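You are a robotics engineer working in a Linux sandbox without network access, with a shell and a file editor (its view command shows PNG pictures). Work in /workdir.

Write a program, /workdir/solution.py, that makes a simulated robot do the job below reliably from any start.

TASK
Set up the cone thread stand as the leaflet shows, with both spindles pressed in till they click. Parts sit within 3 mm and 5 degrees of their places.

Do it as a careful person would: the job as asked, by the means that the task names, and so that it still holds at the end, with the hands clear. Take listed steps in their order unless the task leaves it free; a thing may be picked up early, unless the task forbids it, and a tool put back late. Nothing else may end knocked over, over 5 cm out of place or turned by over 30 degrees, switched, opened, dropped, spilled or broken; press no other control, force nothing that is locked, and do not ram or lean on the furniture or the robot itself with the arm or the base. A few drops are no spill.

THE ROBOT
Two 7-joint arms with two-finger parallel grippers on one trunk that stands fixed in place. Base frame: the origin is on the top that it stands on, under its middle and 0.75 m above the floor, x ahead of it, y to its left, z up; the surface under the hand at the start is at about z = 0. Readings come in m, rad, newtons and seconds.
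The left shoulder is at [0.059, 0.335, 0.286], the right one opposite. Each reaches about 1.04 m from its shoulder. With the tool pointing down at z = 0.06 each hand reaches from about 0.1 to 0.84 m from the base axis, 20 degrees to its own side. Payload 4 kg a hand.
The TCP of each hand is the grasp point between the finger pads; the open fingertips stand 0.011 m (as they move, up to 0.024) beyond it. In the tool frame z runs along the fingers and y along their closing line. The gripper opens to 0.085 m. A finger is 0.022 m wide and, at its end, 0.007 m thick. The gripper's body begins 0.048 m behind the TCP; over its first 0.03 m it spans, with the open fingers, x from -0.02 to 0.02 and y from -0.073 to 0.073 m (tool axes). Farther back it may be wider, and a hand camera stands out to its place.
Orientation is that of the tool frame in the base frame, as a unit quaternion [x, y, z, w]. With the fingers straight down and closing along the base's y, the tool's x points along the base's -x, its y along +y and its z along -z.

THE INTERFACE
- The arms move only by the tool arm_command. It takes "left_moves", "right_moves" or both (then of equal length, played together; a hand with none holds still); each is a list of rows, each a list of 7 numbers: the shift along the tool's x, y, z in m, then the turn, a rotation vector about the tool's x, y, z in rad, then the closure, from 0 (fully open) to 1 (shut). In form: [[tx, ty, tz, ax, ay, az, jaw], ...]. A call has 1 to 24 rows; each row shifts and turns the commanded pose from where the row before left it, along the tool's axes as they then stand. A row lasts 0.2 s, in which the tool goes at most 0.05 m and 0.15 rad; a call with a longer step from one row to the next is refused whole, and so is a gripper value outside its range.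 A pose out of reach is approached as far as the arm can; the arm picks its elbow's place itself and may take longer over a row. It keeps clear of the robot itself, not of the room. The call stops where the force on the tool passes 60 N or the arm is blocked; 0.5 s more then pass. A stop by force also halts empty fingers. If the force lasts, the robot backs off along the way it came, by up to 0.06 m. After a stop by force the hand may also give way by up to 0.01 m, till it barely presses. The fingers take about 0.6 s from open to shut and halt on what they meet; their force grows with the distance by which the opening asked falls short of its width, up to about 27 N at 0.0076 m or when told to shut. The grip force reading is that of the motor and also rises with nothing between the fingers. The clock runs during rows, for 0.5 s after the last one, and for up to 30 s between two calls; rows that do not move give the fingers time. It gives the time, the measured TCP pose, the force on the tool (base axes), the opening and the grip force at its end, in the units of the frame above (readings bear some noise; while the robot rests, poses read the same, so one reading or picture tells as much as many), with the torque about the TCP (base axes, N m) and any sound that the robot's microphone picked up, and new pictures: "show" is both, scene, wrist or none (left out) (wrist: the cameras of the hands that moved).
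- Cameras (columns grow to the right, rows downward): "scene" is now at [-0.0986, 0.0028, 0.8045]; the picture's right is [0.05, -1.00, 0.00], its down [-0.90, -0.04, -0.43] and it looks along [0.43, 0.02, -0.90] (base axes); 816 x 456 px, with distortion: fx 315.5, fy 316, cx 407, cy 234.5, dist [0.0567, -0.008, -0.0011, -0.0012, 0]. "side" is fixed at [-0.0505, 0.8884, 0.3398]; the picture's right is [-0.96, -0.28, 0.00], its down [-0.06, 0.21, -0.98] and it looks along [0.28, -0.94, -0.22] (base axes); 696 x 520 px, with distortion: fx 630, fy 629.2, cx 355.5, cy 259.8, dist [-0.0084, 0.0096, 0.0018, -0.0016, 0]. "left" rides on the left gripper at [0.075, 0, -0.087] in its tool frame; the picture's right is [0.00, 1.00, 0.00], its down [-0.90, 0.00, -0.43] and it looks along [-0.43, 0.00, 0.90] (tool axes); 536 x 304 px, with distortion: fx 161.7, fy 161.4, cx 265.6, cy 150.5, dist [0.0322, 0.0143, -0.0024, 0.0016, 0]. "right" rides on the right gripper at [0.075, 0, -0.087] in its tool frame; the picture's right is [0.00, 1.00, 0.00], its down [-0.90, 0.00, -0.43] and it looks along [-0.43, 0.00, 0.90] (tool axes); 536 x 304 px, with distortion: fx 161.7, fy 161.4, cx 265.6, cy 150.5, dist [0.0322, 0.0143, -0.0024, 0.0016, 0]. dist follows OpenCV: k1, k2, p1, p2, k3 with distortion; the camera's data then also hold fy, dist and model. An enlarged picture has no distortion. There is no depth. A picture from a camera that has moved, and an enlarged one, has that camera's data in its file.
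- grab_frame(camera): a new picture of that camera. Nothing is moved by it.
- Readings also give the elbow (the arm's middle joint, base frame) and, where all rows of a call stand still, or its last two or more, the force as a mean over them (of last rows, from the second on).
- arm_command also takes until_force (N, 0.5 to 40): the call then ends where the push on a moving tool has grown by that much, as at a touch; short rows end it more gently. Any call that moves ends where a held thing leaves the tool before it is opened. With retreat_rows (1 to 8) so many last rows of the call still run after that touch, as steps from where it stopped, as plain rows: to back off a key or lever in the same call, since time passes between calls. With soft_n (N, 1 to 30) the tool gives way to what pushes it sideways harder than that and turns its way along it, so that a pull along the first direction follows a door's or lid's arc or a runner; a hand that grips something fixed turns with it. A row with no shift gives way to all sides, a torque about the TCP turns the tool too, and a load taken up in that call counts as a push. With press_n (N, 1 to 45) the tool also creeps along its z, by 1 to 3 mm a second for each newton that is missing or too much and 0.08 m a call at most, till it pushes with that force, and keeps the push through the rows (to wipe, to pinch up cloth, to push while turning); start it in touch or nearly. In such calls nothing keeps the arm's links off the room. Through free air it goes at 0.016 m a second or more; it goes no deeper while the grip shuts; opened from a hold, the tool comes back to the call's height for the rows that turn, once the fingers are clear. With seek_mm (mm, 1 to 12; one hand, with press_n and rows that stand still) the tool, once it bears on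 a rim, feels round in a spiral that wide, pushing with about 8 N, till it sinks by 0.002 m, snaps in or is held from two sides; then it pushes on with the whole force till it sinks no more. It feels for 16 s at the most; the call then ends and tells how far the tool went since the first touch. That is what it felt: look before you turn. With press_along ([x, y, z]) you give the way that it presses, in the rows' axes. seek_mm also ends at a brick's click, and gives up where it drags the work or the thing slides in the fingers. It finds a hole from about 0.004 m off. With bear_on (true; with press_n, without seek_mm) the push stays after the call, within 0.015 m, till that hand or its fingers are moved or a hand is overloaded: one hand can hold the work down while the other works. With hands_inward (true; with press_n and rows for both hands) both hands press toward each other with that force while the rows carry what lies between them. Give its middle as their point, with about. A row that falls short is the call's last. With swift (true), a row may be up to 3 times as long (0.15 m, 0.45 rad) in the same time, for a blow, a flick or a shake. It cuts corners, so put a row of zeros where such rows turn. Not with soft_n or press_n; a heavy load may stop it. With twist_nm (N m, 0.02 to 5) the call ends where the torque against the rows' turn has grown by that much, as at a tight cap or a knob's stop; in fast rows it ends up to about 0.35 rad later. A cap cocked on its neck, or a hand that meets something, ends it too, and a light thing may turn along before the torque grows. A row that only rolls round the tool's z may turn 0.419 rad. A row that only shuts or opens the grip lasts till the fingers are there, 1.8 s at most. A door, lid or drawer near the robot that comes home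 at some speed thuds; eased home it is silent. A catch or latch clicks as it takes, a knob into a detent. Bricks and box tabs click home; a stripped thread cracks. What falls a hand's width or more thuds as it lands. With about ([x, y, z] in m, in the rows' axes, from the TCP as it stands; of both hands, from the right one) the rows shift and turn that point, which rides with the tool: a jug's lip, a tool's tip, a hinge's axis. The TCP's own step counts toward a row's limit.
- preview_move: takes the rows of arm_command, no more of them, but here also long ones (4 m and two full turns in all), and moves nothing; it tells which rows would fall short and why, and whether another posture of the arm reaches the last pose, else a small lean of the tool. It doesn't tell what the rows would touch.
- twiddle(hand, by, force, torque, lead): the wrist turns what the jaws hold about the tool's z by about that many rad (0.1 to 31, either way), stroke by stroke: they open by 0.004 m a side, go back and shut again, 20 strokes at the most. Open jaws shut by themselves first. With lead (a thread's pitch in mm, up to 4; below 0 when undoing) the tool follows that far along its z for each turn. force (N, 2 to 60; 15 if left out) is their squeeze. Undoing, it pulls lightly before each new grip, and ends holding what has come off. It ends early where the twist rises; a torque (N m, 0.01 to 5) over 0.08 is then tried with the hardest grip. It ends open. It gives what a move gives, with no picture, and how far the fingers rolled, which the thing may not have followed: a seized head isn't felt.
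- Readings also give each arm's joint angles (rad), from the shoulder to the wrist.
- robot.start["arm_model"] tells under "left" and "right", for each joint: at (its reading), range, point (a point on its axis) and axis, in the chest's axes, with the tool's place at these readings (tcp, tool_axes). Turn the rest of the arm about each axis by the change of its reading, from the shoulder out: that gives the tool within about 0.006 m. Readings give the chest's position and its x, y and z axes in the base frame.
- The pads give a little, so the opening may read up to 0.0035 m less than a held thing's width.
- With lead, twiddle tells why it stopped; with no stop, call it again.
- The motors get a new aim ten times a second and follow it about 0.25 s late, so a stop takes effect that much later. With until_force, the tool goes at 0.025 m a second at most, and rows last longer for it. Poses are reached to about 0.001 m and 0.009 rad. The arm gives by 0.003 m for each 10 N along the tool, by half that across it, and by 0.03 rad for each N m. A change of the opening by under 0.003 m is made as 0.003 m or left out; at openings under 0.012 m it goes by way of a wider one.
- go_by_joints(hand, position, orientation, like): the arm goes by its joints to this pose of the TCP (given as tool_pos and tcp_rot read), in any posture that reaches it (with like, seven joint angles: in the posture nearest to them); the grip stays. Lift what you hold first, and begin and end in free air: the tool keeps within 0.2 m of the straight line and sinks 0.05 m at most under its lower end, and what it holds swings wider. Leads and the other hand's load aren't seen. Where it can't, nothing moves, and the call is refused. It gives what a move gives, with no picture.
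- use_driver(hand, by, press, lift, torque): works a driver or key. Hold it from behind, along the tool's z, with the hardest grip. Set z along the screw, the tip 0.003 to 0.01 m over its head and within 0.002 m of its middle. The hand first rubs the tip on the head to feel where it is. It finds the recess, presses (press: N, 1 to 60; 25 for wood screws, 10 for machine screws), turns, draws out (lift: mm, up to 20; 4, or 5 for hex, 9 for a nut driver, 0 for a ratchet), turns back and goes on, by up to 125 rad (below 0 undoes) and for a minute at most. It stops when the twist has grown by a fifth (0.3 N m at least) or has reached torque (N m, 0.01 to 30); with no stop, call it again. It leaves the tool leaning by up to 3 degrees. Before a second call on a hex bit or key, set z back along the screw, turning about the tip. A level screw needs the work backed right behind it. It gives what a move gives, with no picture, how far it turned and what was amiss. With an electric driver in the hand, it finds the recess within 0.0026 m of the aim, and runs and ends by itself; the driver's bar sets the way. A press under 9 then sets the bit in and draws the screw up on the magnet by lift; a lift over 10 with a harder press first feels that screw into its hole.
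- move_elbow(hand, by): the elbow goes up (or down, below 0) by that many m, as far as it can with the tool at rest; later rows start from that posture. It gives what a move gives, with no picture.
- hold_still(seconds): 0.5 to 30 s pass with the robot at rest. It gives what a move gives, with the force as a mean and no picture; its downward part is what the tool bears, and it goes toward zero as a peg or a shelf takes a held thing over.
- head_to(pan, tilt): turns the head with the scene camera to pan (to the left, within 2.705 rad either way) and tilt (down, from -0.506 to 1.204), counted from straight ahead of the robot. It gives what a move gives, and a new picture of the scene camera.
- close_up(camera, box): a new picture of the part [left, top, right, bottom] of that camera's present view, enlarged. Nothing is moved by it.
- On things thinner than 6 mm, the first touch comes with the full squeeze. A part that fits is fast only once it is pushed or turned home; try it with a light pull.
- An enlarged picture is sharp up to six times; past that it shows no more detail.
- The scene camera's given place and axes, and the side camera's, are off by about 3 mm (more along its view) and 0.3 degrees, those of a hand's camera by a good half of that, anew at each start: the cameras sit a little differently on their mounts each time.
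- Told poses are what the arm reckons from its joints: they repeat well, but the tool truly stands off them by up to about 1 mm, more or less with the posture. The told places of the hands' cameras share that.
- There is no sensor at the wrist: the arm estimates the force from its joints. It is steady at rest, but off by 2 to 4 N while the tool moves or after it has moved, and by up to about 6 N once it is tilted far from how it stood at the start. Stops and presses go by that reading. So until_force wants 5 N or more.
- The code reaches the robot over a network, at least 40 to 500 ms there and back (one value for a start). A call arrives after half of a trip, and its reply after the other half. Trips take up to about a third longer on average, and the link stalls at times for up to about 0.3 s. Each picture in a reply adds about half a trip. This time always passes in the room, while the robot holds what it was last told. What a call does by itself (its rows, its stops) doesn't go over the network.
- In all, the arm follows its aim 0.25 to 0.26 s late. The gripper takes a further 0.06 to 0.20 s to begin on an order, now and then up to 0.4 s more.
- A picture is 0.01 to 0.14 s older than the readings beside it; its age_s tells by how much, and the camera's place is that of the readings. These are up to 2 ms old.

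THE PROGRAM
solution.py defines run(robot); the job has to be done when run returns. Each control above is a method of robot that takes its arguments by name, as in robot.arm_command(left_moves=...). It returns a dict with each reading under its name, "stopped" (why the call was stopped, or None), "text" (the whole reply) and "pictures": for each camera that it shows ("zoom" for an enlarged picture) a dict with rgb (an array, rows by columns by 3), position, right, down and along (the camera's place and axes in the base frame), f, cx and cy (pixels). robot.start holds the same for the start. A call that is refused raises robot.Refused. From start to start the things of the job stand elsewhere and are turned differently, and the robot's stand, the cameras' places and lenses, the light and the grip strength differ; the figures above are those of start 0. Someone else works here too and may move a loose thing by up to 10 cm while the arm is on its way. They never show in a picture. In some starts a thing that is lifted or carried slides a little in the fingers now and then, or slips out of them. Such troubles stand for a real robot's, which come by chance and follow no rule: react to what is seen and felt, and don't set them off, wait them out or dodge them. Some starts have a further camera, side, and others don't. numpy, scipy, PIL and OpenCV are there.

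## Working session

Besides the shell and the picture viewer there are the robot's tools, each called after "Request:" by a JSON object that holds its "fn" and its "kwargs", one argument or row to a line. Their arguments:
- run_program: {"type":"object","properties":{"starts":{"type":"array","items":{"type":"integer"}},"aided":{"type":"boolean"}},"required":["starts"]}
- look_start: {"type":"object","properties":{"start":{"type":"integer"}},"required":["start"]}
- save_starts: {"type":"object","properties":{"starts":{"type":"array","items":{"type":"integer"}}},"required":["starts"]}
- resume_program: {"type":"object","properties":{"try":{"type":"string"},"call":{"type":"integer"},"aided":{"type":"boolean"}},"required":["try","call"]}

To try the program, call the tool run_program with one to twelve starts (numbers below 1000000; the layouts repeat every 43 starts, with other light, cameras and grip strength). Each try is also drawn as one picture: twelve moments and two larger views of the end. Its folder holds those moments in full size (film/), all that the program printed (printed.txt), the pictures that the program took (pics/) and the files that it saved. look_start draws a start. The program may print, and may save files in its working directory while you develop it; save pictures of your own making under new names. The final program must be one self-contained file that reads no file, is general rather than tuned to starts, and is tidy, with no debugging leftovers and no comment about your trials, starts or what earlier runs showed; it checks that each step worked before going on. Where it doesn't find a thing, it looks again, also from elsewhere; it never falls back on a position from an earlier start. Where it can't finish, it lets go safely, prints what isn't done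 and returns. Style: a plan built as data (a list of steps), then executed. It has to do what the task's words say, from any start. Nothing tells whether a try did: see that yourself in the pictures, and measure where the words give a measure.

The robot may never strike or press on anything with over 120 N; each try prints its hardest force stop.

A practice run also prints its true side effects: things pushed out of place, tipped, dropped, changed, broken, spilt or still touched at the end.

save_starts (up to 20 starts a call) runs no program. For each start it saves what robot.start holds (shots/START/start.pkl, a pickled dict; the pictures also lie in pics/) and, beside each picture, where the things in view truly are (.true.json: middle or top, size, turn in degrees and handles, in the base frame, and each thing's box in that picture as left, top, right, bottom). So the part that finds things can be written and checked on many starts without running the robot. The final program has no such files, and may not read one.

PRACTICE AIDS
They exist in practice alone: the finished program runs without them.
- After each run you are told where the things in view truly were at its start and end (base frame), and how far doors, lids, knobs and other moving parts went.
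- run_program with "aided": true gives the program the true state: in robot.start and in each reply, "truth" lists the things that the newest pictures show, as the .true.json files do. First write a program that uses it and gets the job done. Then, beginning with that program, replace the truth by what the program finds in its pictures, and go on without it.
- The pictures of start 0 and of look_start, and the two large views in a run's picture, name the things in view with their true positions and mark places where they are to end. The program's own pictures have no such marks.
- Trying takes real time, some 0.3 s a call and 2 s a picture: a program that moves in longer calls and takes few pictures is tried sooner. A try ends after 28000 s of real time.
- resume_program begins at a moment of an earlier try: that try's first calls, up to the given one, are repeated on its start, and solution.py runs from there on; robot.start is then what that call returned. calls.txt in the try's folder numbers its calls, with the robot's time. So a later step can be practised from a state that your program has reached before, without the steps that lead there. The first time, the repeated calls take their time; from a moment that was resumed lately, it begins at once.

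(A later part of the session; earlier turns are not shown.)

```bash
cd /workdir && cat tools/t.sh; tools/t.sh 028_start54 | head -120
```

```text
#!/bin/bash
# t.sh RUN_start : compact trace on stdout
sed -E 's/ +/ /g; s/q \[[^]]*\]//; s/cpu=[0-9]+//; s/\{.until_force.: 7\}/uf/; s/stopped in row ([0-9]+) \([a-z]+ hand\): (.{25}).*/STOP\1 \2/; s/\[ /[/g; s/ \{\}//' /workdir/runs/$1/trace.txt | grep -v -E "preview|register|genexpr" | awk '/surveyed/{f=1} f'
surveyed; missing: []
#45 t=104  right 1 [0.3497, -0.3697, 0.3697] F [1.1, 0.5, -0.6] w 0.0377  
#47 t=109  right 21 [0.2964, 0.0784, 0.1622] F [0.1, -1.1, 1.4] w 0.0377  
 fit129 follow SPINDLE ['r35', 's36'] q0.66/0.66 [0.67 0.66] [1. 1.] at [310.5 32.8 6.5] moved [1.1 -1.2 -0.8] lean 0.3
#50 t=112  right 1 [0.2985, 0.0783, 0.1622] F [-0.7, -1.1, 1.2] w 0.0377  
#51 t=114  right 9 uf [0.3031, 0.0582, 0.127] F [-0.8, 0.0, 0.9] w 0.0377  
 fit130 follow SPINDLE ['r37'] q0.72/0.72 [0.72] [1.] at [311. 31.7 6.3] moved [0.6 -1.1 -0.1] lean 0.4
#53 t=116  right 1 [0.3042, 0.0584, 0.1281] F [-0.9, -0.4, 0.6] w 0.0377  
#54 t=119  right 9 uf [0.3093, 0.0368, 0.0919] F [0.0, -0.8, 0.5] w 0.0377  
 fit131 follow SPINDLE ['r38'] q0.76/0.76 [0.76] [1.] at [311.3 30.9 6.7] moved [0.3 -0.8 0.4] lean 0.3
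 grasp right spindle tilt 29 cost 1.6
#56 t=121  right 1 [0.309, 0.0373, 0.0922] F [-0.2, -0.8, 0.8] w 0.0078  
#57 t=122  right 3 [0.309, 0.0376, 0.1248] F [0.5, -0.9, -0.4] w 0.0078  
#59 t=128  right 20 [0.2014, -0.2334, 0.1398] F [0.0, 0.8, -1.5] w 0.0078  
 fit132 follow BASE ['r39', 's40'] q0.85/0.84 [0.8 0.9] [0.82 0.95] at [182.9 -179.8 -0.9] moved [0.5 -0.1 -0. ] lean 0.0
#62 t=130  right 5 uf [0.2014, -0.2331, 0.1186] F [0.4, 0.1, -1.4] w 0.0078  
 fit136 gauge SPINDLE ['r41', 's42', 'l43'] q0.60/0.60 [0.76 0.43 0.61] [0.33 0.38 0.6 ] at [199.2 -235. 33.3] moved [2.9 1.1 0.2] lean 0.7
 align spindle [-2.63 -1.21 -10.25] 0.69 [0.76 0.43 0.61] [0.89 0.54 0.74]
#66 t=134  right 3 uf [0.2005, -0.2343, 0.1087] F [0.1, -0.6, -1.4] w 0.0078  
#67 t=135  right 1 uf [0.2004, -0.2343, 0.1087] F [-0.1, -0.5, -1.4] w 0.0078  
#68 t=136  right 1 uf [0.1993, -0.233, 0.1085] F [0.0, -0.7, -1.1] w 0.0078  
#69 t=137  right 1 uf [0.2004, -0.2333, 0.1086] F [-0.2, -0.5, -0.9] w 0.0078  
#70 t=138  right 1 uf [0.2003, -0.2345, 0.1072] F [-0.3, -0.4, -0.8] w 0.0078  
 fit140 gauge SPINDLE ['r44', 's45', 'l46'] q0.61/0.61 [0.73 0.65 0.51] [0.36 0.38 0.6 ] at [197. -236.5 22.1] moved [0.4 0.4 0.2] lean 0.2
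 align spindle [-0.5 0.35 0.89] 0.16 [0.73 0.65 0.51] [0.86 0.53 0.63]
#74 t=141  right 1 uf [0.2002, -0.2344, 0.1083] F [-0.4, -0.3, -1.0] w 0.0078  
#75 t=142  right 1 uf [0.1996, -0.2335, 0.108] F [-0.6, -0.5, -1.0] w 0.0078  
#76 t=143  right 1 uf [0.1997, -0.2336, 0.1079] F [-0.7, -0.4, -1.1] w 0.0078  
#77 t=144  right 1 uf [0.1998, -0.2347, 0.1079] F [-0.5, -0.3, -0.8] w 0.0078  
#78 t=146  right 8 uf [0.1998, -0.2346, 0.0973] F [-1.0, -0.4, -0.5] w 0.0078  
 down False [0. 0.1 -10.6] 5.6 False
#79 t=148  right 8 uf [0.2003, -0.2345, 0.0923] F [-1.3, -0.3, 0.7] w 0.0078  STOP6 the force on the tool cha
 down True [0.5 0.2 -15.6] 0.6 False
#80 t=150  right 5 {'until_force': 25} [0.1994, -0.2346, 0.0911] F [-1.7, -0.8, 15.8] w 0.0078  ['heard: snap']
 down False [-0.4 0.1 -16.8] -0.6 True
#81 t=152  right 1 [0.1994, -0.2347, 0.0911] F [-1.6, -0.2, -0.2] w 0.0278  
#82 t=154  right 5 [0.2363, -0.2142, 0.1551] F [0.3, 0.2, -2.0] w 0.0278  
 fit144 gauge SPINDLE ['r47', 's48', 'l49'] q0.70/0.70 [0.7 0.76 0.65] [0.64 1. 1. ] at [196.5 -236.1 6.3] moved [-0. 0.1 -0.3] lean 0.3
 seated [0.06 0.03 -0.29] 0.3 [0.7 0.76 0.65]
done: press the left spindle into the base
#87 t=161  right 16 [0.3487, -0.4904, 0.3697] F [0.3, 1.2, -0.7] w 0.0278  
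#88 t=163  right 1 [0.3488, -0.49, 0.3698] F [0.6, 0.7, -0.7] w 0.0847  
#89 t=165  left 1 [0.349, 0.3702, 0.3699] F [-0.2, 0.4, 1.3] w 0.0377  
#91 t=169  left 14 [0.3096, 0.0846, 0.1745] F [0.8, 0.4, 0.3] w 0.0377  
 fit145 follow SPINDLE ['l50', 's51'] q0.71/0.71 [0.83 0.59] [1. 1.] at [306.4 84.6 8. ] moved [-2.6 0.7 1. ] lean 2.5
#94 t=171  left 1 [0.314, 0.0844, 0.1752] F [-0.5, 0.0, -0.4] w 0.0381  
#95 t=173  left 8 uf [0.3125, 0.0841, 0.136] F [-0.3, -0.2, 1.5] w 0.0377  
 fit146 follow SPINDLE ['l52'] q0.84/0.84 [0.84] [1.] at [305.1 84.5 7.7] moved [-1.3 -0. -0.3] lean 3.0
#97 t=175  left 1 [0.3114, 0.0845, 0.1361] F [0.0, 0.2, 1.5] w 0.0377  
#98 t=178  left 9 uf [0.3104, 0.0847, 0.0953] F [-0.8, 0.7, 0.9] w 0.0381  
 fit147 follow SPINDLE ['l53'] q0.76/0.76 [0.76] [1.] at [303.8 84.5 7.4] moved [-1.3 -0. -0.4] lean 3.5
#100 t=179  left 1 uf [0.3094, 0.0848, 0.0955] F [-0.5, 0.7, 0.9] w 0.0377  
 grasp left spindle tilt 0 cost 1.3
#101 t=181  left 1 [0.3095, 0.0847, 0.0955] F [-0.6, 0.8, 1.0] w 0.0081  
#102 t=182  left 3 [0.3088, 0.0839, 0.1278] F [-1.1, 1.4, -0.4] w 0.0081  
#104 t=186  left 14 [0.1701, -0.1238, 0.1426] F [-0.1, 0.5, -0.4] w 0.0081  
 fit148 follow BASE ['l54', 's55'] q0.86/0.85 [0.87 0.85] [0.85 0.63] at [183. -180.1 -0.9] moved [0.2 -0.3 -0. ] lean 0.0
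#107 t=189  left 5 uf [0.1704, -0.1239, 0.1222] F [-0.5, 0.1, 0.7] w 0.0081  
 fit152 gauge SPINDLE ['l56', 's57', 'r58'] q0.56/0.56 [0.77 0.41 0.43] [0.52 0.16 0.65] at [172.5 -126. 29.4] moved [2.2 -2.8 -4.5] lean 0.8
 fit153 gauge SPINDLE ['l56', 's57', 'r58'] q0.55/0.55 [0.77 0.41 0.41] [0.52 0.18 0.65] at [172.6 -126. 29.1] moved [2.2 -2.8 -4.8] lean 1.0
 align spindle [-3.13 2.26 -6.39] 0.81 [0.77 0.41 0.43] [0.82 0.39 0.84]
#111 t=192  left 2 uf [0.1676, -0.1219, 0.1156] F [-0.3, -0.3, 1.1] w 0.0081  
#112 t=193  left 1 uf [0.169, -0.1222, 0.1162] F [-0.5, -0.2, 0.5] w 0.0081  
#113 t=194  left 1 uf [0.1688, -0.1222, 0.1161] F [-0.4, -0.2, 0.5] w 0.0081  
#114 t=195  left 1 uf [0.1688, -0.1222, 0.1161] F [-0.5, -0.2, 0.6] w 0.0081  
#115 t=196  left 1 uf [0.1676, -0.1217, 0.115] F [0.1, 0.0, 0.4] w 0.0081  
 fit157 gauge SPINDLE ['l59', 's60', 'r61'] q0.56/0.56 [0.77 0.71 0.33] [0.54 0.21 0.65] at [168.2 -123.5 20.2] moved [-0.2 0.2 -2. ] lean 0.9
 fit158 gauge SPINDLE ['l59', 's60', 'r61'] q0.56/0.56 [0.78 0.73 0.34] [0.54 0.21 0.67] at [168.1 -123.4 19.8] moved [-0.2 0.2 -2.4] lean 1.1
 align spindle [1.19 -0.28 2.84] 0.92 [0.77 0.71 0.33] [0.72 0.39 0.71]
#119 t=199  left 2 uf [0.17, -0.123, 0.1175] F [-0.9, 0.0, 0.0] w 0.0081  
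#120 t=200  left 1 uf [0.1699, -0.123, 0.1177] F [-0.9, 0.0, 0.0] w 0.0081  
#121 t=201  left 1 uf [0.1696, -0.1238, 0.1188] F [-0.6, 0.2, 0.1] w 0.0081  
#122 t=202  left 1 uf [0.1698, -0.1226, 0.1175] F [-0.4, -0.4, 0.4] w 0.0081  
#123 t=203  left 1 uf [0.1703, -0.1237, 0.1181] F [-0.3, -0.3, 0.1] w 0.0081  
 fit162 gauge SPINDLE ['l62', 's63', 'r64'] q0.55/0.55 [0.75 0.62 0.35] [0.57 0.3 0.68] at [168.6 -123.1 20.1] moved [-1.1 0.9 -3.2] lean 0.7
 fit163 gauge SPINDLE ['l62', 's63', 'r64'] q0.57/0.57 [0.74 0.59 0.42] [0.56 0.35 0.69] at [169.2 -123.7 18. ] moved [-0.5 0.2 -5.3] lean 3.0
 align spindle [0.82 -0.7 2.91] 0.75 [0.75 0.62 0.35] [0.88 0.39 0.69]
#127 t=206  left 1 uf [0.1702, -0.1243, 0.121] F [-0.7, 0.1, -0.3] w 0.0081  
#128 t=207  left 1 uf [0.169, -0.124, 0.1204] F [-0.6, 0.0, 0.0] w 0.0081  
#129 t=208  left 1 uf [0.1703, -0.1241, 0.1216] F [-1.0, -0.3, 0.0] w 0.0081  
#130 t=210  left 1 uf [0.1696, -0.1242, 0.1208] F [-1.1, -0.3, 0.2] w 0.0081  
 fit167 gauge SPINDLE ['l65', 's66', 'r67'] q0.62/0.62 [0.82 0.59 0.44] [0.68 0.31 0.73] at [169.3 -123.6 18.2] moved [-0. 0.2 -4.5] lean 0.5
 align spindle [0.1 -0.19 4.76] 0.47 [0.82 0.59 0.44] [0.97 0.29 0.69]
#134 t=213  left 2 uf [0.1709, -0.1243, 0.1257] F [-1.4, -0.1, 0.6] w 0.0081  
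#135 t=214  left 1 uf [0.1694, -0.1242, 0.125] F [-0.8, 0.0, 0.5] w 0.0081  
#136 t=215  left 1 uf [0.1698, -0.1242, 0.1265] F [-1.0, 0.0, 0.4] w 0.0081  
#137 t=216  left 1 uf [0.1697, -0.1245, 0.1257] F [-1.0, -0.2, 0.9] w 0.0081  
#138 t=217  left 1 uf [0.1702, -0.1245, 0.1254] F [-0.6, -0.3, 0.9] w 0.0081  
#139 t=220  left 8 uf [0.1701, -0.1241, 0.1142] F [-0.3, 0.5, 1.3] w 0.0081  
 down False [-0.1 0.4 -11.2] 5.0 False
#140 t=222  left 8 uf [0.1703, -0.1246, 0.1073] F [-0.3, 0.9, 1.7] w 0.0081  STOP8 the force on the tool cha
 down True [0.1 -0.1 -18.1] -1.9 False
#141 t=224  left 3 {'until_force': 25} [0.1704, -0.1245, 0.1073] F [-0.9, 1.7, 8.9] w 0.0081  
 down False [-0.1 -0.1 -18.1] -1.9 False
#142 t=226  left 1 [0.1704, -0.1244, 0.1072] F [0.0, 0.7, 1.1] w 0.0285  
#143 t=228  left 4 [0.1706, -0.1249, 0.1836] F [0.7, 0.0, -0.8] w 0.0285  
 fit171 gauge SPINDLE ['l68', 's69', 'r70'] q0.18/0.18 [0.21 0.19 0.13] [0.92 1. 1. ] at [168.4 -122.7 12.5] moved [-1. 1.1 5.9] lean 0.9
 fit172 gauge SPINDLE ['l68', 's69', 'r70'] q0.23/0.23 [0.23 0.27 0.18] [1. 1. 1.] at [169.2 -123.5 17.9] moved [-0.1 0.3 11.3] lean 3.9
 seated [0.28 0.07 11.33] 3.9 [0.23 0.27 0.18]
press the right spindle into the base: the spindle is not home
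#148 t=236  left 24 [0.3481, 0.3706, 0.3689] F [-0.5, -0.2, -0.1] w 0.0285  
#149 t=237  left 1 [0.3486, 0.3705, 0.3691] F [-0.8, -0.1, 0.0] w 0.0851  
 fit173 spot SPINDLE ['s73', 'l74'] q0.23/0.23 [0.14 0.32] [1. 1.] at [302. 36.7 9.1] moved [-7.8 1.7 1.2] lean 2.3
 fit174 spot SPINDLE ['s75', 'l76'] q0.24/0.24 [0.24 0.23] [1. 1.] at [309.6 84.6 3.8] moved [-0.4 -0.3 -4.1] lean 0.2
 fit175 spot SPINDLE ['s77', 'r78'] q0.23/0.23 [0.3 0.15] [1. 1.] at [171.8 -124.5 6.9] moved [2.4 -0.7 0.3] lean 0.6
 fit198 spot SPINDLE ['s79', 'l80'] q0.66/0.66 [0.77 0.54] [1. 1.] at [205.6 -72.7 11.3] moved [0.6 0.7 4.2] lean 92.4
#160 t=248  left 1 [0.3486, 0.3705, 0.3691] F [-0.8, -0.2, -0.1] w 0.0237  
#162 t=254  left 23 [0.2271, -0.0841, 0.1011] F [-0.6, 1.9, -0.3] w 0.0237  
 fit201 follow SPINDLE ['l81', 's82'] q0.67/0.67 [0.56 0.78] [1. 1.] at [133.2 -28.8 5.1] moved [0.2 -0.1 -2.6] lean 81.5
#165 t=256  left 1 [0.2158, -0.0817, 0.1085] F [0.0, 1.0, -0.8] w 0.0237  
#166 t=258  left 8 uf [0.1996, -0.0718, 0.0778] F [-0.5, 0.1, 0.2] w 0.0237  
 fit202 follow SPINDLE ['l83'] q0.76/0.76 [0.76] [1.] at [133.1 -28.5 4.3] moved [-0.1 0.3 -0.9] lean 77.5
#168 t=260  left 1 [0.1949, -0.0684, 0.0809] F [-0.6, 0.3, -0.9] w 0.0237  
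#169 t=262  left 8 uf [0.1793, -0.0592, 0.0466] F [-0.6, 0.8, 0.7] w 0.0237  
 fit203 follow SPINDLE ['l84'] q0.85/0.85 [0.85] [1.] at [133.5 -28.6 5. ] moved [0.4 -0.2 0.7] lean 76.8
#171 t=264  left 1 uf [0.1812, -0.0584, 0.0467] F [-1.2, 0.8, 0.2] w 0.0237  
#172 t=267  left 14 uf [0.1809, -0.0586, 0.0339] F [-1.0, 1.3, 5.4] w 0.0237  
 grasp left spindle tilt 50 pinch cost 8.6
#173 t=269  left 1 [0.1813, -0.0574, 0.0342] F [-1.1, 2.5, 5.5] w 0.0078  
#174 t=270  left 3 [0.1809, -0.0583, 0.0648] F [-0.8, 1.2, -0.2] w 0.0078  
```

View /workdir/runs/028_start54/film.png

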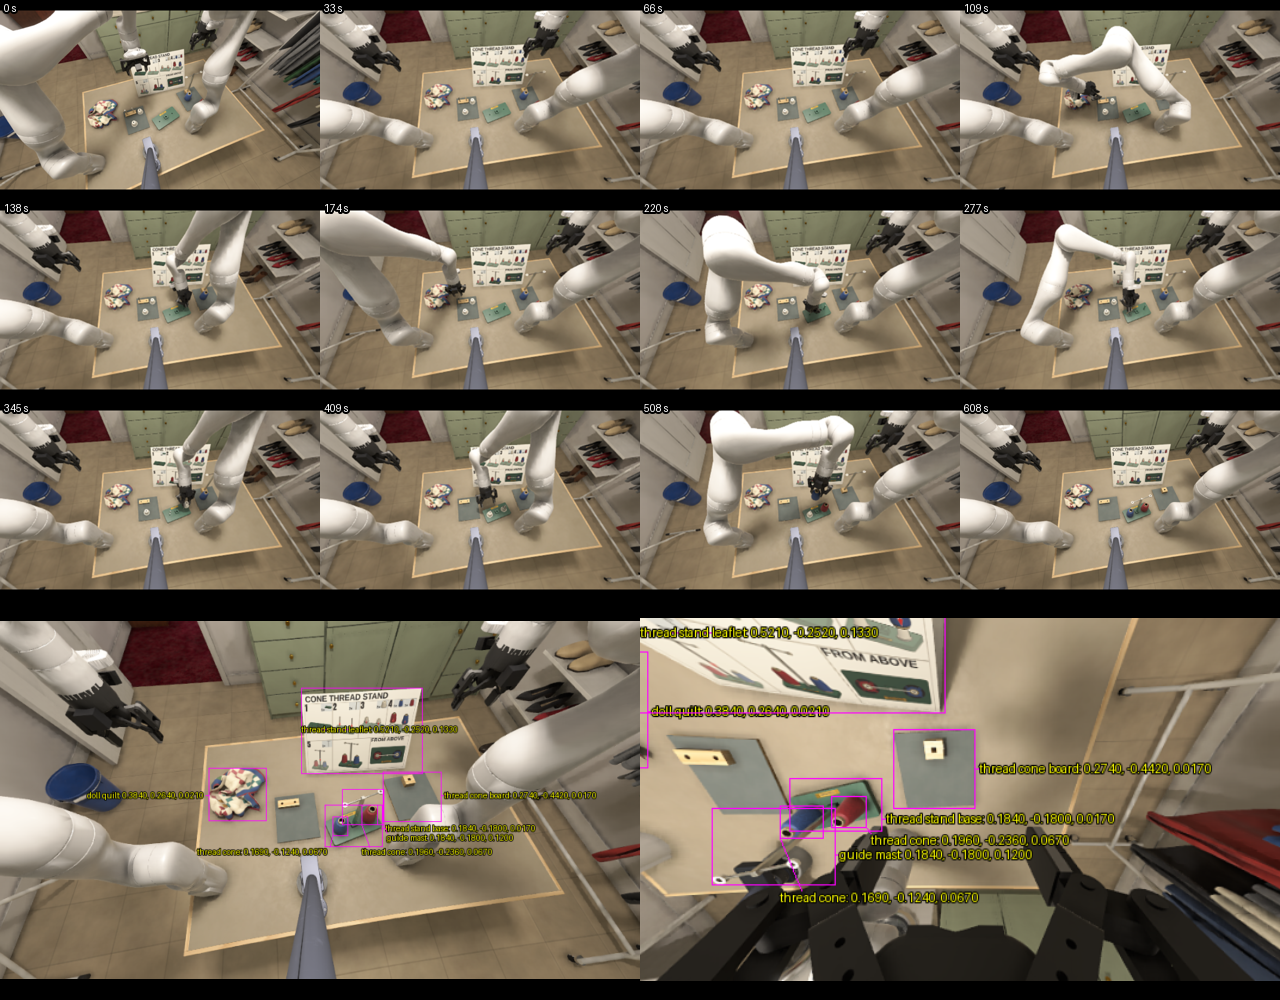

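```bash
cd /workdir && cat tools/sf.py | head -60; ls runs/028_start54/pics | sed -n 50,80p; cat src/i_job.py
```

```text
# sf.py START|RUN_start fit indices... -> /tmp/o.png
exec(open('/workdir/tools/dev.py').read())
L=Log(sys.argv[1]);ims=[]
for a in sys.argv[2:]:
    if a[0]=='v': ims.append(L.view(int(a[1:])).rgb.astype(np.uint8))
    else: ims+=L.draw(int(a.rstrip('r')),refit=a.endswith('r'))
sheet([cv2.resize(i,(530,300),interpolation=cv2.INTER_AREA) if i.shape[1]>540 else i[:, :530] for i in ims],'/tmp/o.png')
034_zoom.png
035_zoom.json
035_zoom.png
036_zoom.json
036_zoom.png
038_zoom.json
038_zoom.png
039_zoom.json
039_zoom.png
040_zoom.json
040_zoom.png
041_zoom.json
041_zoom.png
043_zoom.json
043_zoom.png
044_zoom.json
044_zoom.png
045_zoom.json
045_zoom.png
046_zoom.json
046_zoom.png
047_zoom.json
047_zoom.png
048_zoom.json
048_zoom.png
050_zoom.json
050_zoom.png
051_zoom.json
051_zoom.png
053_zoom.json
053_zoom.png


# ---------------------------------------------------------------- the job

@dataclass
class Step:
    """One step of the leaflet: a part, and its seat in mm along the base (label in front) and over the table."""
    text: str
    kind: Kind
    along: float
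    height: float

    @property
    def seat(self):
        return frame(MM * np.array([self.along, 0, self.height]))


PLAN = [
    Step("press the left spindle into the base", SPINDLE, -HOLE, 7.5),
    Step("press the right spindle into the base", SPINDLE, HOLE, 7.5),
    Step("slide a holder onto the left spindle", HOLDER, -HOLE, 20.5),
    Step("slide a holder onto the right spindle", HOLDER, HOLE, 20.5),
    Step("set the red cone on the left holder", RED_CONE, -HOLE, 24.5),
    Step("set the blue cone on the right holder", BLUE_CONE, HOLE, 24.5),
    Step("stand the mast in its socket, eyes over the cones", MAST, 0, 8),
]
TRIES = 12      # for each step
ASIDES = 0.8 * MM * np.array([(0, 0, 0), (0, 0, 0), (1, 0, 0), (0, 1, 0), (-1, 0, 0), (0, -1, 0)])      # aims at a seat


class Job:
    """Carries out the steps of the plan."""

    def __init__(self, robot):
        self.rig = Rig(robot)
        self.bench = Bench(self.rig)
        self.planner = Planner(self.rig, self.bench)

    # moving about

    def travel(self, arm, target, onward=()):
        """Take a hand to a pose by a clear path; tells whether there was one."""
        path = self.planner.route(arm, target, onward)
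        if path:
            self.rig.play(arm, path)
        return bool(path)

    def park(self, arm, index=0):
        """Take a hand to one of its stations, and open it unless it holds something."""
        station = self.planner.station(arm, index)
        if apart(arm.pose, station)[0] > 0.02 and not self.travel(arm, station):
            posture, _ = self.planner.posture(arm, station)
            self.rig.play(arm, self.planner.way_out(arm, posture))
            self.rig.swing(arm, posture)
        if not arm.part and arm.asked < WIDE_OPEN:
            self.rig.set_fingers(arm, WIDE_OPEN)

    def park_both(self, index=0):
        for arm in sorted(self.rig.arms, key=lambda arm: arm.pose[2, 3]):
            self.park(arm, index)

    def rise(self, arm, height):
        self.rig.go(arm, shifted(arm.pose, height * UP), 0.012)

    def back_off(self, arm):
        self.rig.go(arm, arm.pose @ STANDOFF, 0.02)

    def trim(self, arm, point, aim):
        """Make up for what the arm stays off: bring a point, given in the tool's axes, to its aim.
        Tells whether something was touched."""
        for _ in range(4):
            off = aim - carry(arm.pose, point)
            if np.linalg.norm(off * [1, 1, 0.6]) < 0.45 * MM:
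                break
            if self.rig.feel(arm, shifted(arm.pose, 0.65 * off), 0.003):
                return True
        return False

    def skim(self, arm, depth):
        """Go down by some depth, or till the fingertips are just clear of what they meet."""
        if self.rig.feel(arm, shifted(arm.pose, -depth * UP), 0.001):
            self.trim(arm, 0 * UP, arm.pose[:3, 3] + 1.3 * MM * UP)

    # finding things

    def survey(self):
        """Take the hands out of the way and find everything."""
        for arm in self.rig.arms:
            self.rig.go(arm, at_height(arm.pose, max(arm.pose[2, 3], 0.33)))
        self.park_both()
        for arm in self.rig.arms:
            self.rig.calibrate(arm)
        self.rig.turn_head(-0.15, 1.12)
        wide = self.rig.look(self.rig.scene, [[0.45, -0.5, 0], [0.45, 0.45, 0], [0.7, 0, 0.3]])
        self.bench.spot(self.bench.leaflet, [wide])
        self.find(self.bench.parts)

    def find(self, parts):
        """Look for those parts that aren't known: round where they were last, then from one station after another."""
        for part in parts:
            if part.seen and not part.known:
                self.find_near(part, part.middle()[:3, 3] * [1, 1, 0])
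        for index in range(len(STATIONS)):
            lost = [part for part in parts if not part.known]
            if lost:
                self.park_both(index)
                views = self.bench.overview()
                for part in lost:
                    self.bench.spot(part, views)

    def look_anew(self):
        """Take the hands clear, and find again all that isn't on the stand yet."""
        self.park_both()
        for part in self.bench.known(self.bench.leaflet, *(arm.part for arm in self.rig.arms)):
            part.known = part.seat is not None
            self.find([part])

    def find_near(self, part, point):
        """Look for a part round a point, from the stations and then from right above."""
        self.park_both()
        if self.bench.spot(part, self.bench.around(point)):
            return
        arm = max(self.rig.arms, key=lambda arm: (not arm.part, arm.side * point[1]))
        if self.travel(arm, frame((max(point[0], 0.25) + 0.05, point[1], 0.26)) @ DOWN):
            self.bench.spot(part, self.bench.around(point))

    # handling parts

    def take(self, part, grasps):
        """Pick a part up by the first grasp that can be reached; gives the arm that holds it, or None."""
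        for grasp in grasps[:8]:
            arm, target = grasp.arm, grasp.aim(grasp.start)
            self.park(self.rig.other(arm))
            if abs(arm.asked - grasp.grip.opening) > 3:
                self.rig.set_fingers(arm, grasp.grip.opening)
            if self.travel(arm, target @ STANDOFF, line(target @ STANDOFF, target, 0.015)):
                part.pose = grasp.start
                self.close_in(arm, part, grasp)
                self.grip(arm, part, grasp)
                self.rise(arm, LIFT)
                return arm
        return None

    def close_in(self, arm, part, grasp):
        """Bring the open fingers round a part in stages, looking at it before each."""
        cameras = self.bench.cameras_with(arm, part.middle()[:3, 3], 1)
        try:
            for count, slack, back in ((2, 3, 0.04), (1, 2, 0)):
                self.bench.follow(part, cameras[:count], slack)
                target = grasp.aim(part.pose)
                self.rig.go(arm, target @ frame(carry(inverse(target), arm.pose[:3, 3]) * UP))
                touched = self.rig.feel(arm, target @ frame(-back * UP), 0.005)
                if touched and apart(arm.pose, target)[0] > 5 * MM * grasp.grip.pinch:
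                    raise Trouble(f"the hand met something on its way to the {part.name}")
            self.bench.follow(part, cameras[:1], 2)
        except Trouble:
            self.back_off(arm)
            raise
        off = (grasp.aim(part.pose) - arm.pose)[:3, 3] * [1, 1, 0]
        if np.linalg.norm(off) > 0.7 * MM:
            self.rig.feel(arm, shifted(arm.pose, off), 0.003)
        if grasp.grip.pinch:
            self.skim(arm, 2 * POISE)

    def grip(self, arm, part, grasp):
        """Shut the fingers on a part and check that they hold it."""
        width = grasp.grip.width
        self.rig.set_fingers(arm, width - 14)
        if abs(arm.opening - width) > 2 + 0.15 * width:
            opening = arm.opening
            self.let_go(arm, grasp.grip.opening)
            raise Trouble(f"the fingers closed to {opening:.0f} mm on the {part.name}")
        arm.part, arm.grasp, arm.gripped = part, grasp, arm.opening
        arm.hold = grasp.hold(inverse(arm.pose) @ part.pose)

    def let_go(self, arm, opening):
        arm.part = None
        self.rig.set_fingers(arm, opening)
        self.back_off(arm)

    def bring(self, arm, goals, rise):
        """Carry the held part to some way over one of the goals; gives that goal, or None."""
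        self.park(self.rig.other(arm))
        for goal in self.planner.placings(arm, goals, rise)[:8]:
            tool = goal @ inverse(arm.hold)
            above = shifted(tool, rise * UP)
            if self.travel(arm, above, line(above, tool, 0.02) + line(tool, tool @ STANDOFF, 0.04)):
                return goal
        self.planner.dead_ends.append(arm.grasp)
        return None

    def put_down(self, arm, choices=()):
        """Set the held part down at one of some choices of places, else on any free table, else where it is."""
        part = arm.part
        spares = (self.planner.spare_places(part, stance) for stance in part.kind.stances)
        for places in itertools.chain(choices, spares):
            if self.bring(arm, places, LIFT) is not None:
                break
        self.rig.feel(arm, shifted(arm.pose, -(part.corners()[:, 2].min() + 0.012) * UP), 0.002)
        self.let_go(arm, arm.gripped + RELEASE)

    def set_aside(self, part, goal):
        """Move a part to where it is out of the way and, if it has a goal, easy to take there."""
        for aim, stance in itertools.product([None] if goal is None else [goal, None], part.kind.stances):
            places = self.planner.spare_places(part, stance, aim)
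            arm = self.take(part, self.planner.grasps(part, places))
            if arm:
                self.put_down(arm, [places])
                return True
        return False

    def shove(self, part):
        """Push a part that can't be taken where it lies into the open; tells whether there was a way to."""
        for arm, tool, push in [] if part.racked else self.planner.shoves(part)[:12]:
            self.park(self.rig.other(arm))
            self.rig.set_fingers(arm, 0)
            if self.travel(arm, tool @ STANDOFF, line(tool @ STANDOFF, tool, 0.015)):
                before = part.middle()
                self.bench.follow(part, self.bench.cameras_with(arm, before[:3, 3], 1), 3)
                tool = shifted(tool, (part.middle() - before)[:3, 3] * [1, 1, 0] + POISE * UP)
                self.rig.go(arm, tool @ STANDOFF)
                if not self.rig.feel(arm, tool, 0.005):
                    self.skim(arm, POISE + 3 * MM)
                    self.rig.feel(arm, shifted(arm.pose, push), 0.005)
                part.known = False
                self.back_off(arm)
                return True
        return False

    def fetch(self, parts, goal):
        """Take whichever of the parts is easiest to bring to a goal, having made room for that if need be."""
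        blocker = self.planner.on_seat(parts[0], goal)
        goals, rise = parts[0].kind.turned(goal), parts[0].kind.rise(goal)
        if blocker is None or blocker in parts:
            choices = [(part, self.planner.grasps(part, goals, rise)) for part in ([blocker] if blocker else parts)]
            for part, grasps in sorted(choices, key=lambda choice: choice[1][0].cost if choice[1] else np.inf):
                arm = self.take(part, grasps)
                if arm:
                    return arm
            part, grasps = choices[0]
            helpful = (other for other in self.planner.loose(part) if self.planner.grasps(part, goals, rise, other))
            blocker = part if grasps else next(helpful, part)
        if self.set_aside(blocker, goal if blocker in parts else None) or self.shove(blocker):
            raise Trouble(f"the {blocker.name} had to be moved first")
        blocker.known = False
        self.planner.dead_ends.clear()
        raise Trouble(f"no way to move the {blocker.name}")

    # putting parts onto the stand

    def insert(self, arm, seat):
        """Put the held part onto its seat; where it lands on the rim, measure anew and aim a little aside."""
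        part, base = arm.part, self.bench.base
        mouth = MM * part.kind.mouth
        goal = self.bring(arm, part.kind.turned(base.pose @ seat), part.kind.rise(seat))
        if goal is None:
            self.put_down(arm)
            raise Trouble(f"no way to carry the {part.name} to its place")
        seat = inverse(base.pose) @ goal
        self.bench.follow(base, self.bench.cameras_with(arm, base.pose[:3, 3], 1), 3)
        goal = base.pose @ seat
        if self.rig.feel(arm, at_height(goal, mouth + 0.014) @ inverse(arm.hold), 0.005):
            self.rise(arm, 0.01)
        for aside in ASIDES:
            self.align(arm, shifted(at_height(goal, mouth + 0.003), aside))
            if self.lower(arm, mouth, goal[2, 3]):
                return self.let_go(arm, arm.gripped + RELEASE)
        self.put_down(arm)
        raise Trouble(f"the {part.name} did not go in")

    def align(self, arm, hover):
        """Bring the held part to a pose just over its seat, measuring it against the base."""
        part = arm.part
        for _ in range(4):
            match = self.bench.gauge(part, arm, Play((2, 0.8, 2.5), (1, 3, 1), arm.pose))
            if match.quality > FAINT:
                arm.hold, part.pose = inverse(arm.pose) @ match.pose, match.pose
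            if part.kind.round:
                hover = hover @ spun(yaw_of(inverse(hover) @ part.pose))
            distance, angle = apart(hover, part.pose)
            print("  align", part.name, np.round(1000 * (hover - part.pose)[:3, 3], 2), np.round(angle / DEG, 2), np.round(match.agreed, 2), np.round(match.spread[:3] * 1000, 2))  # DEV
            astray = distance > 1.5 * MM or angle > 0.7 * DEG
            touched = astray and self.rig.feel(arm, hover @ inverse(arm.hold), 0.004)
            if touched or self.trim(arm, arm.hold[:3, 3], hover[:3, 3]):
                self.rise(arm, 0.004)
                hover = at_height(hover, part.pose[2, 3])
                print("  touched while aligning")  # DEV
            elif distance < 2 * MM and angle < 1.5 * DEG:
                break

    def lower(self, arm, mouth, height):
        """Feed the held part in at the mouth of its seat and down to where it sits; tells whether it went in."""
        part, inside = arm.part, mouth - 0.008

        def down_to(level, stride, force=TOUCH):
            touched = self.rig.feel(arm, shifted(arm.pose, (level - part.pose[2, 3]) * UP), stride, force)
            print("  down", touched, np.round(1000 * (part.pose[:3, 3] - start), 1), round(1000 * (part.pose[2, 3] - height), 1), self.rig.clicked)  # DEV
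            return touched

        start = part.pose[:3, 3].copy()  # DEV
        if down_to(inside, 0.0015) and not self.rig.clicked:
            if part.kind.round:
                self.rig.seek(arm)
                print("  sought", np.round(1000 * (part.pose[:3, 3] - start), 1))  # DEV
            if part.pose[2, 3] > mouth - 0.005:
                self.rise(arm, 0.006)
                return False
        if part.pose[2, 3] > height + 0.008:
            down_to(height + 0.005, 0.005, TOUCH + 3)
        down_to(height - 0.006, 0.0015)
        if part.kind.clicks and not self.rig.clicked:
            down_to(height - 0.006, 0.0015, 25)
        if part.pose[2, 3] < (inside if part.kind.round else height + 0.008) or self.rig.clicked:
            return True
        self.rise(arm, mouth + 0.004 - part.pose[2, 3])
        return False

    def press(self, part, goal):
        """Press a spindle home with shut fingertips."""
        tools = part.kind.turned(goal) @ Grip(2 * part.kind.centre, 0, 0, ()).pose(0)
        others = self.bench.known(part)
        choices = [(cost + apart(arm.pose, tool)[0], arm, tool) for arm in self.rig.arms
                   for cost, tool in zip(self.planner.rate(arm, tools, 0, others, LIFT), tools) if cost < np.inf]
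        for _, arm, tool in sorted(choices, key=lambda choice: choice[0])[:12]:
            self.park(self.rig.other(arm))
            self.rig.set_fingers(arm, 0)
            above = shifted(tool, 0.03 * UP)
            if self.travel(arm, above, line(above, shifted(tool, 0.002 * UP), 0.01)):
                self.bench.follow(self.bench.base, self.bench.cameras_with(arm, goal[:3, 3], 1), 2)
                self.rig.feel(arm, shifted(tool, 0.006 * UP), 0.005)
                self.rig.feel(arm, shifted(tool, -0.02 * UP), 0.002, 40)
                print("  fingertips", self.rig.clicked)  # DEV
                self.back_off(arm)
                return arm
        raise Trouble(f"no way to press on the {part.name}")

    def measure(self, part, arm, seat):
        """Look where a part that should be on its seat is."""
        part.pose = self.bench.base.pose @ seat
        match = self.bench.gauge(part, arm, Play((1, 1, 3), (1, 1, 1), part.pose))
        print("  seated", np.round(1000 * (inverse(part.pose) @ match.pose)[:3, 3], 2), round(lean_of(match.pose) / DEG, 1), np.round(match.agreed, 2))  # DEV
        part.pose, part.known = match.pose, match.quality > FAINT

    def sits(self, part, seat):
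        """Whether a part is within 3 mm and 5 degrees of a seat; one that clicks may still stand on its catch."""
        off = inverse(self.bench.base.pose @ seat) @ part.pose
        askew = 0 if part.kind.round else abs(np.sin(yaw_of(off)))
        return (part.known and np.linalg.norm(off[:2, 3]) < 3 * MM and max(lean_of(off), askew) < 5 * DEG
                and abs(off[2, 3]) < (10 if part.kind.clicks else 3) * MM)

    # the steps

    def attempt(self, step):
        """Go on with a step from how things stand; raises Trouble unless its part ends on its seat."""
        base = self.bench.base
        parts = [part for part in self.bench.parts if part.kind is step.kind and part.seat is None]
        for part in parts:
            part.homes = [home for home in part.homes if home[0] is not base] + [(base, step.seat)] * part.seen
        self.find([base, *parts])
        if not base.known or not any(part.known for part in parts):
            raise Trouble(f"can't find the {parts[0].name if base.known else base.name}")
        arm = next((arm for arm in self.rig.arms if arm.part), None)
        if arm and arm.part not in parts:
            self.put_down(arm)
        part = next((part for part in parts if self.sits(part, step.seat)), None)
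        if part is None or arm and arm.part:
            arm = arm if arm and arm.part else self.fetch([part for part in parts if part.known], base.pose @ step.seat)
            part = arm.part
            self.insert(arm, step.seat)
            self.measure(part, arm, step.seat)
        if part.kind.clicks and not self.rig.clicked and self.sits(part, step.seat):
            self.press(part, base.pose @ step.seat)
        if not (self.rig.clicked if part.kind.clicks else self.sits(part, step.seat)):
            raise Trouble(f"the {part.name} is not home")
        part.seat, part.known = step.seat, True
        self.bench.put(base, base.pose)

    def do(self, step):
        """Try a step till it has worked; tells whether it did."""
        self.rig.clicked = False
        self.planner.dead_ends.clear()
        bumped = False
        for _ in range(TRIES):
            try:
                if bumped:
                    self.look_anew()
                self.attempt(step)
                return True
            except Trouble as trouble:
                bumped = isinstance(trouble, Bump)
                print(f"{step.text}: {trouble}")
        return False

    def withdraw(self):
        """Put down whatever is held and take the hands clear."""
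        for arm in self.rig.arms:
            try:
                if arm.part:
                    self.put_down(arm)
                self.park(arm)
            except Trouble as trouble:
                print(trouble)


def run(robot):
    job = Job(robot)
    steps = list(PLAN)
    try:
        job.survey()
        while steps and job.do(steps[0]):
            print("done:", steps.pop(0).text)
    except Trouble as trouble:
        print(trouble)
    job.withdraw()
    for step in steps:
        print("not done:", step.text)
```

```bash
cd /workdir && export OMP_NUM_THREADS=1; timeout 300 python3 tools/sf.py 028_start54 152 157 162 167 v68 v69 v70
```

```text
(no output)
```

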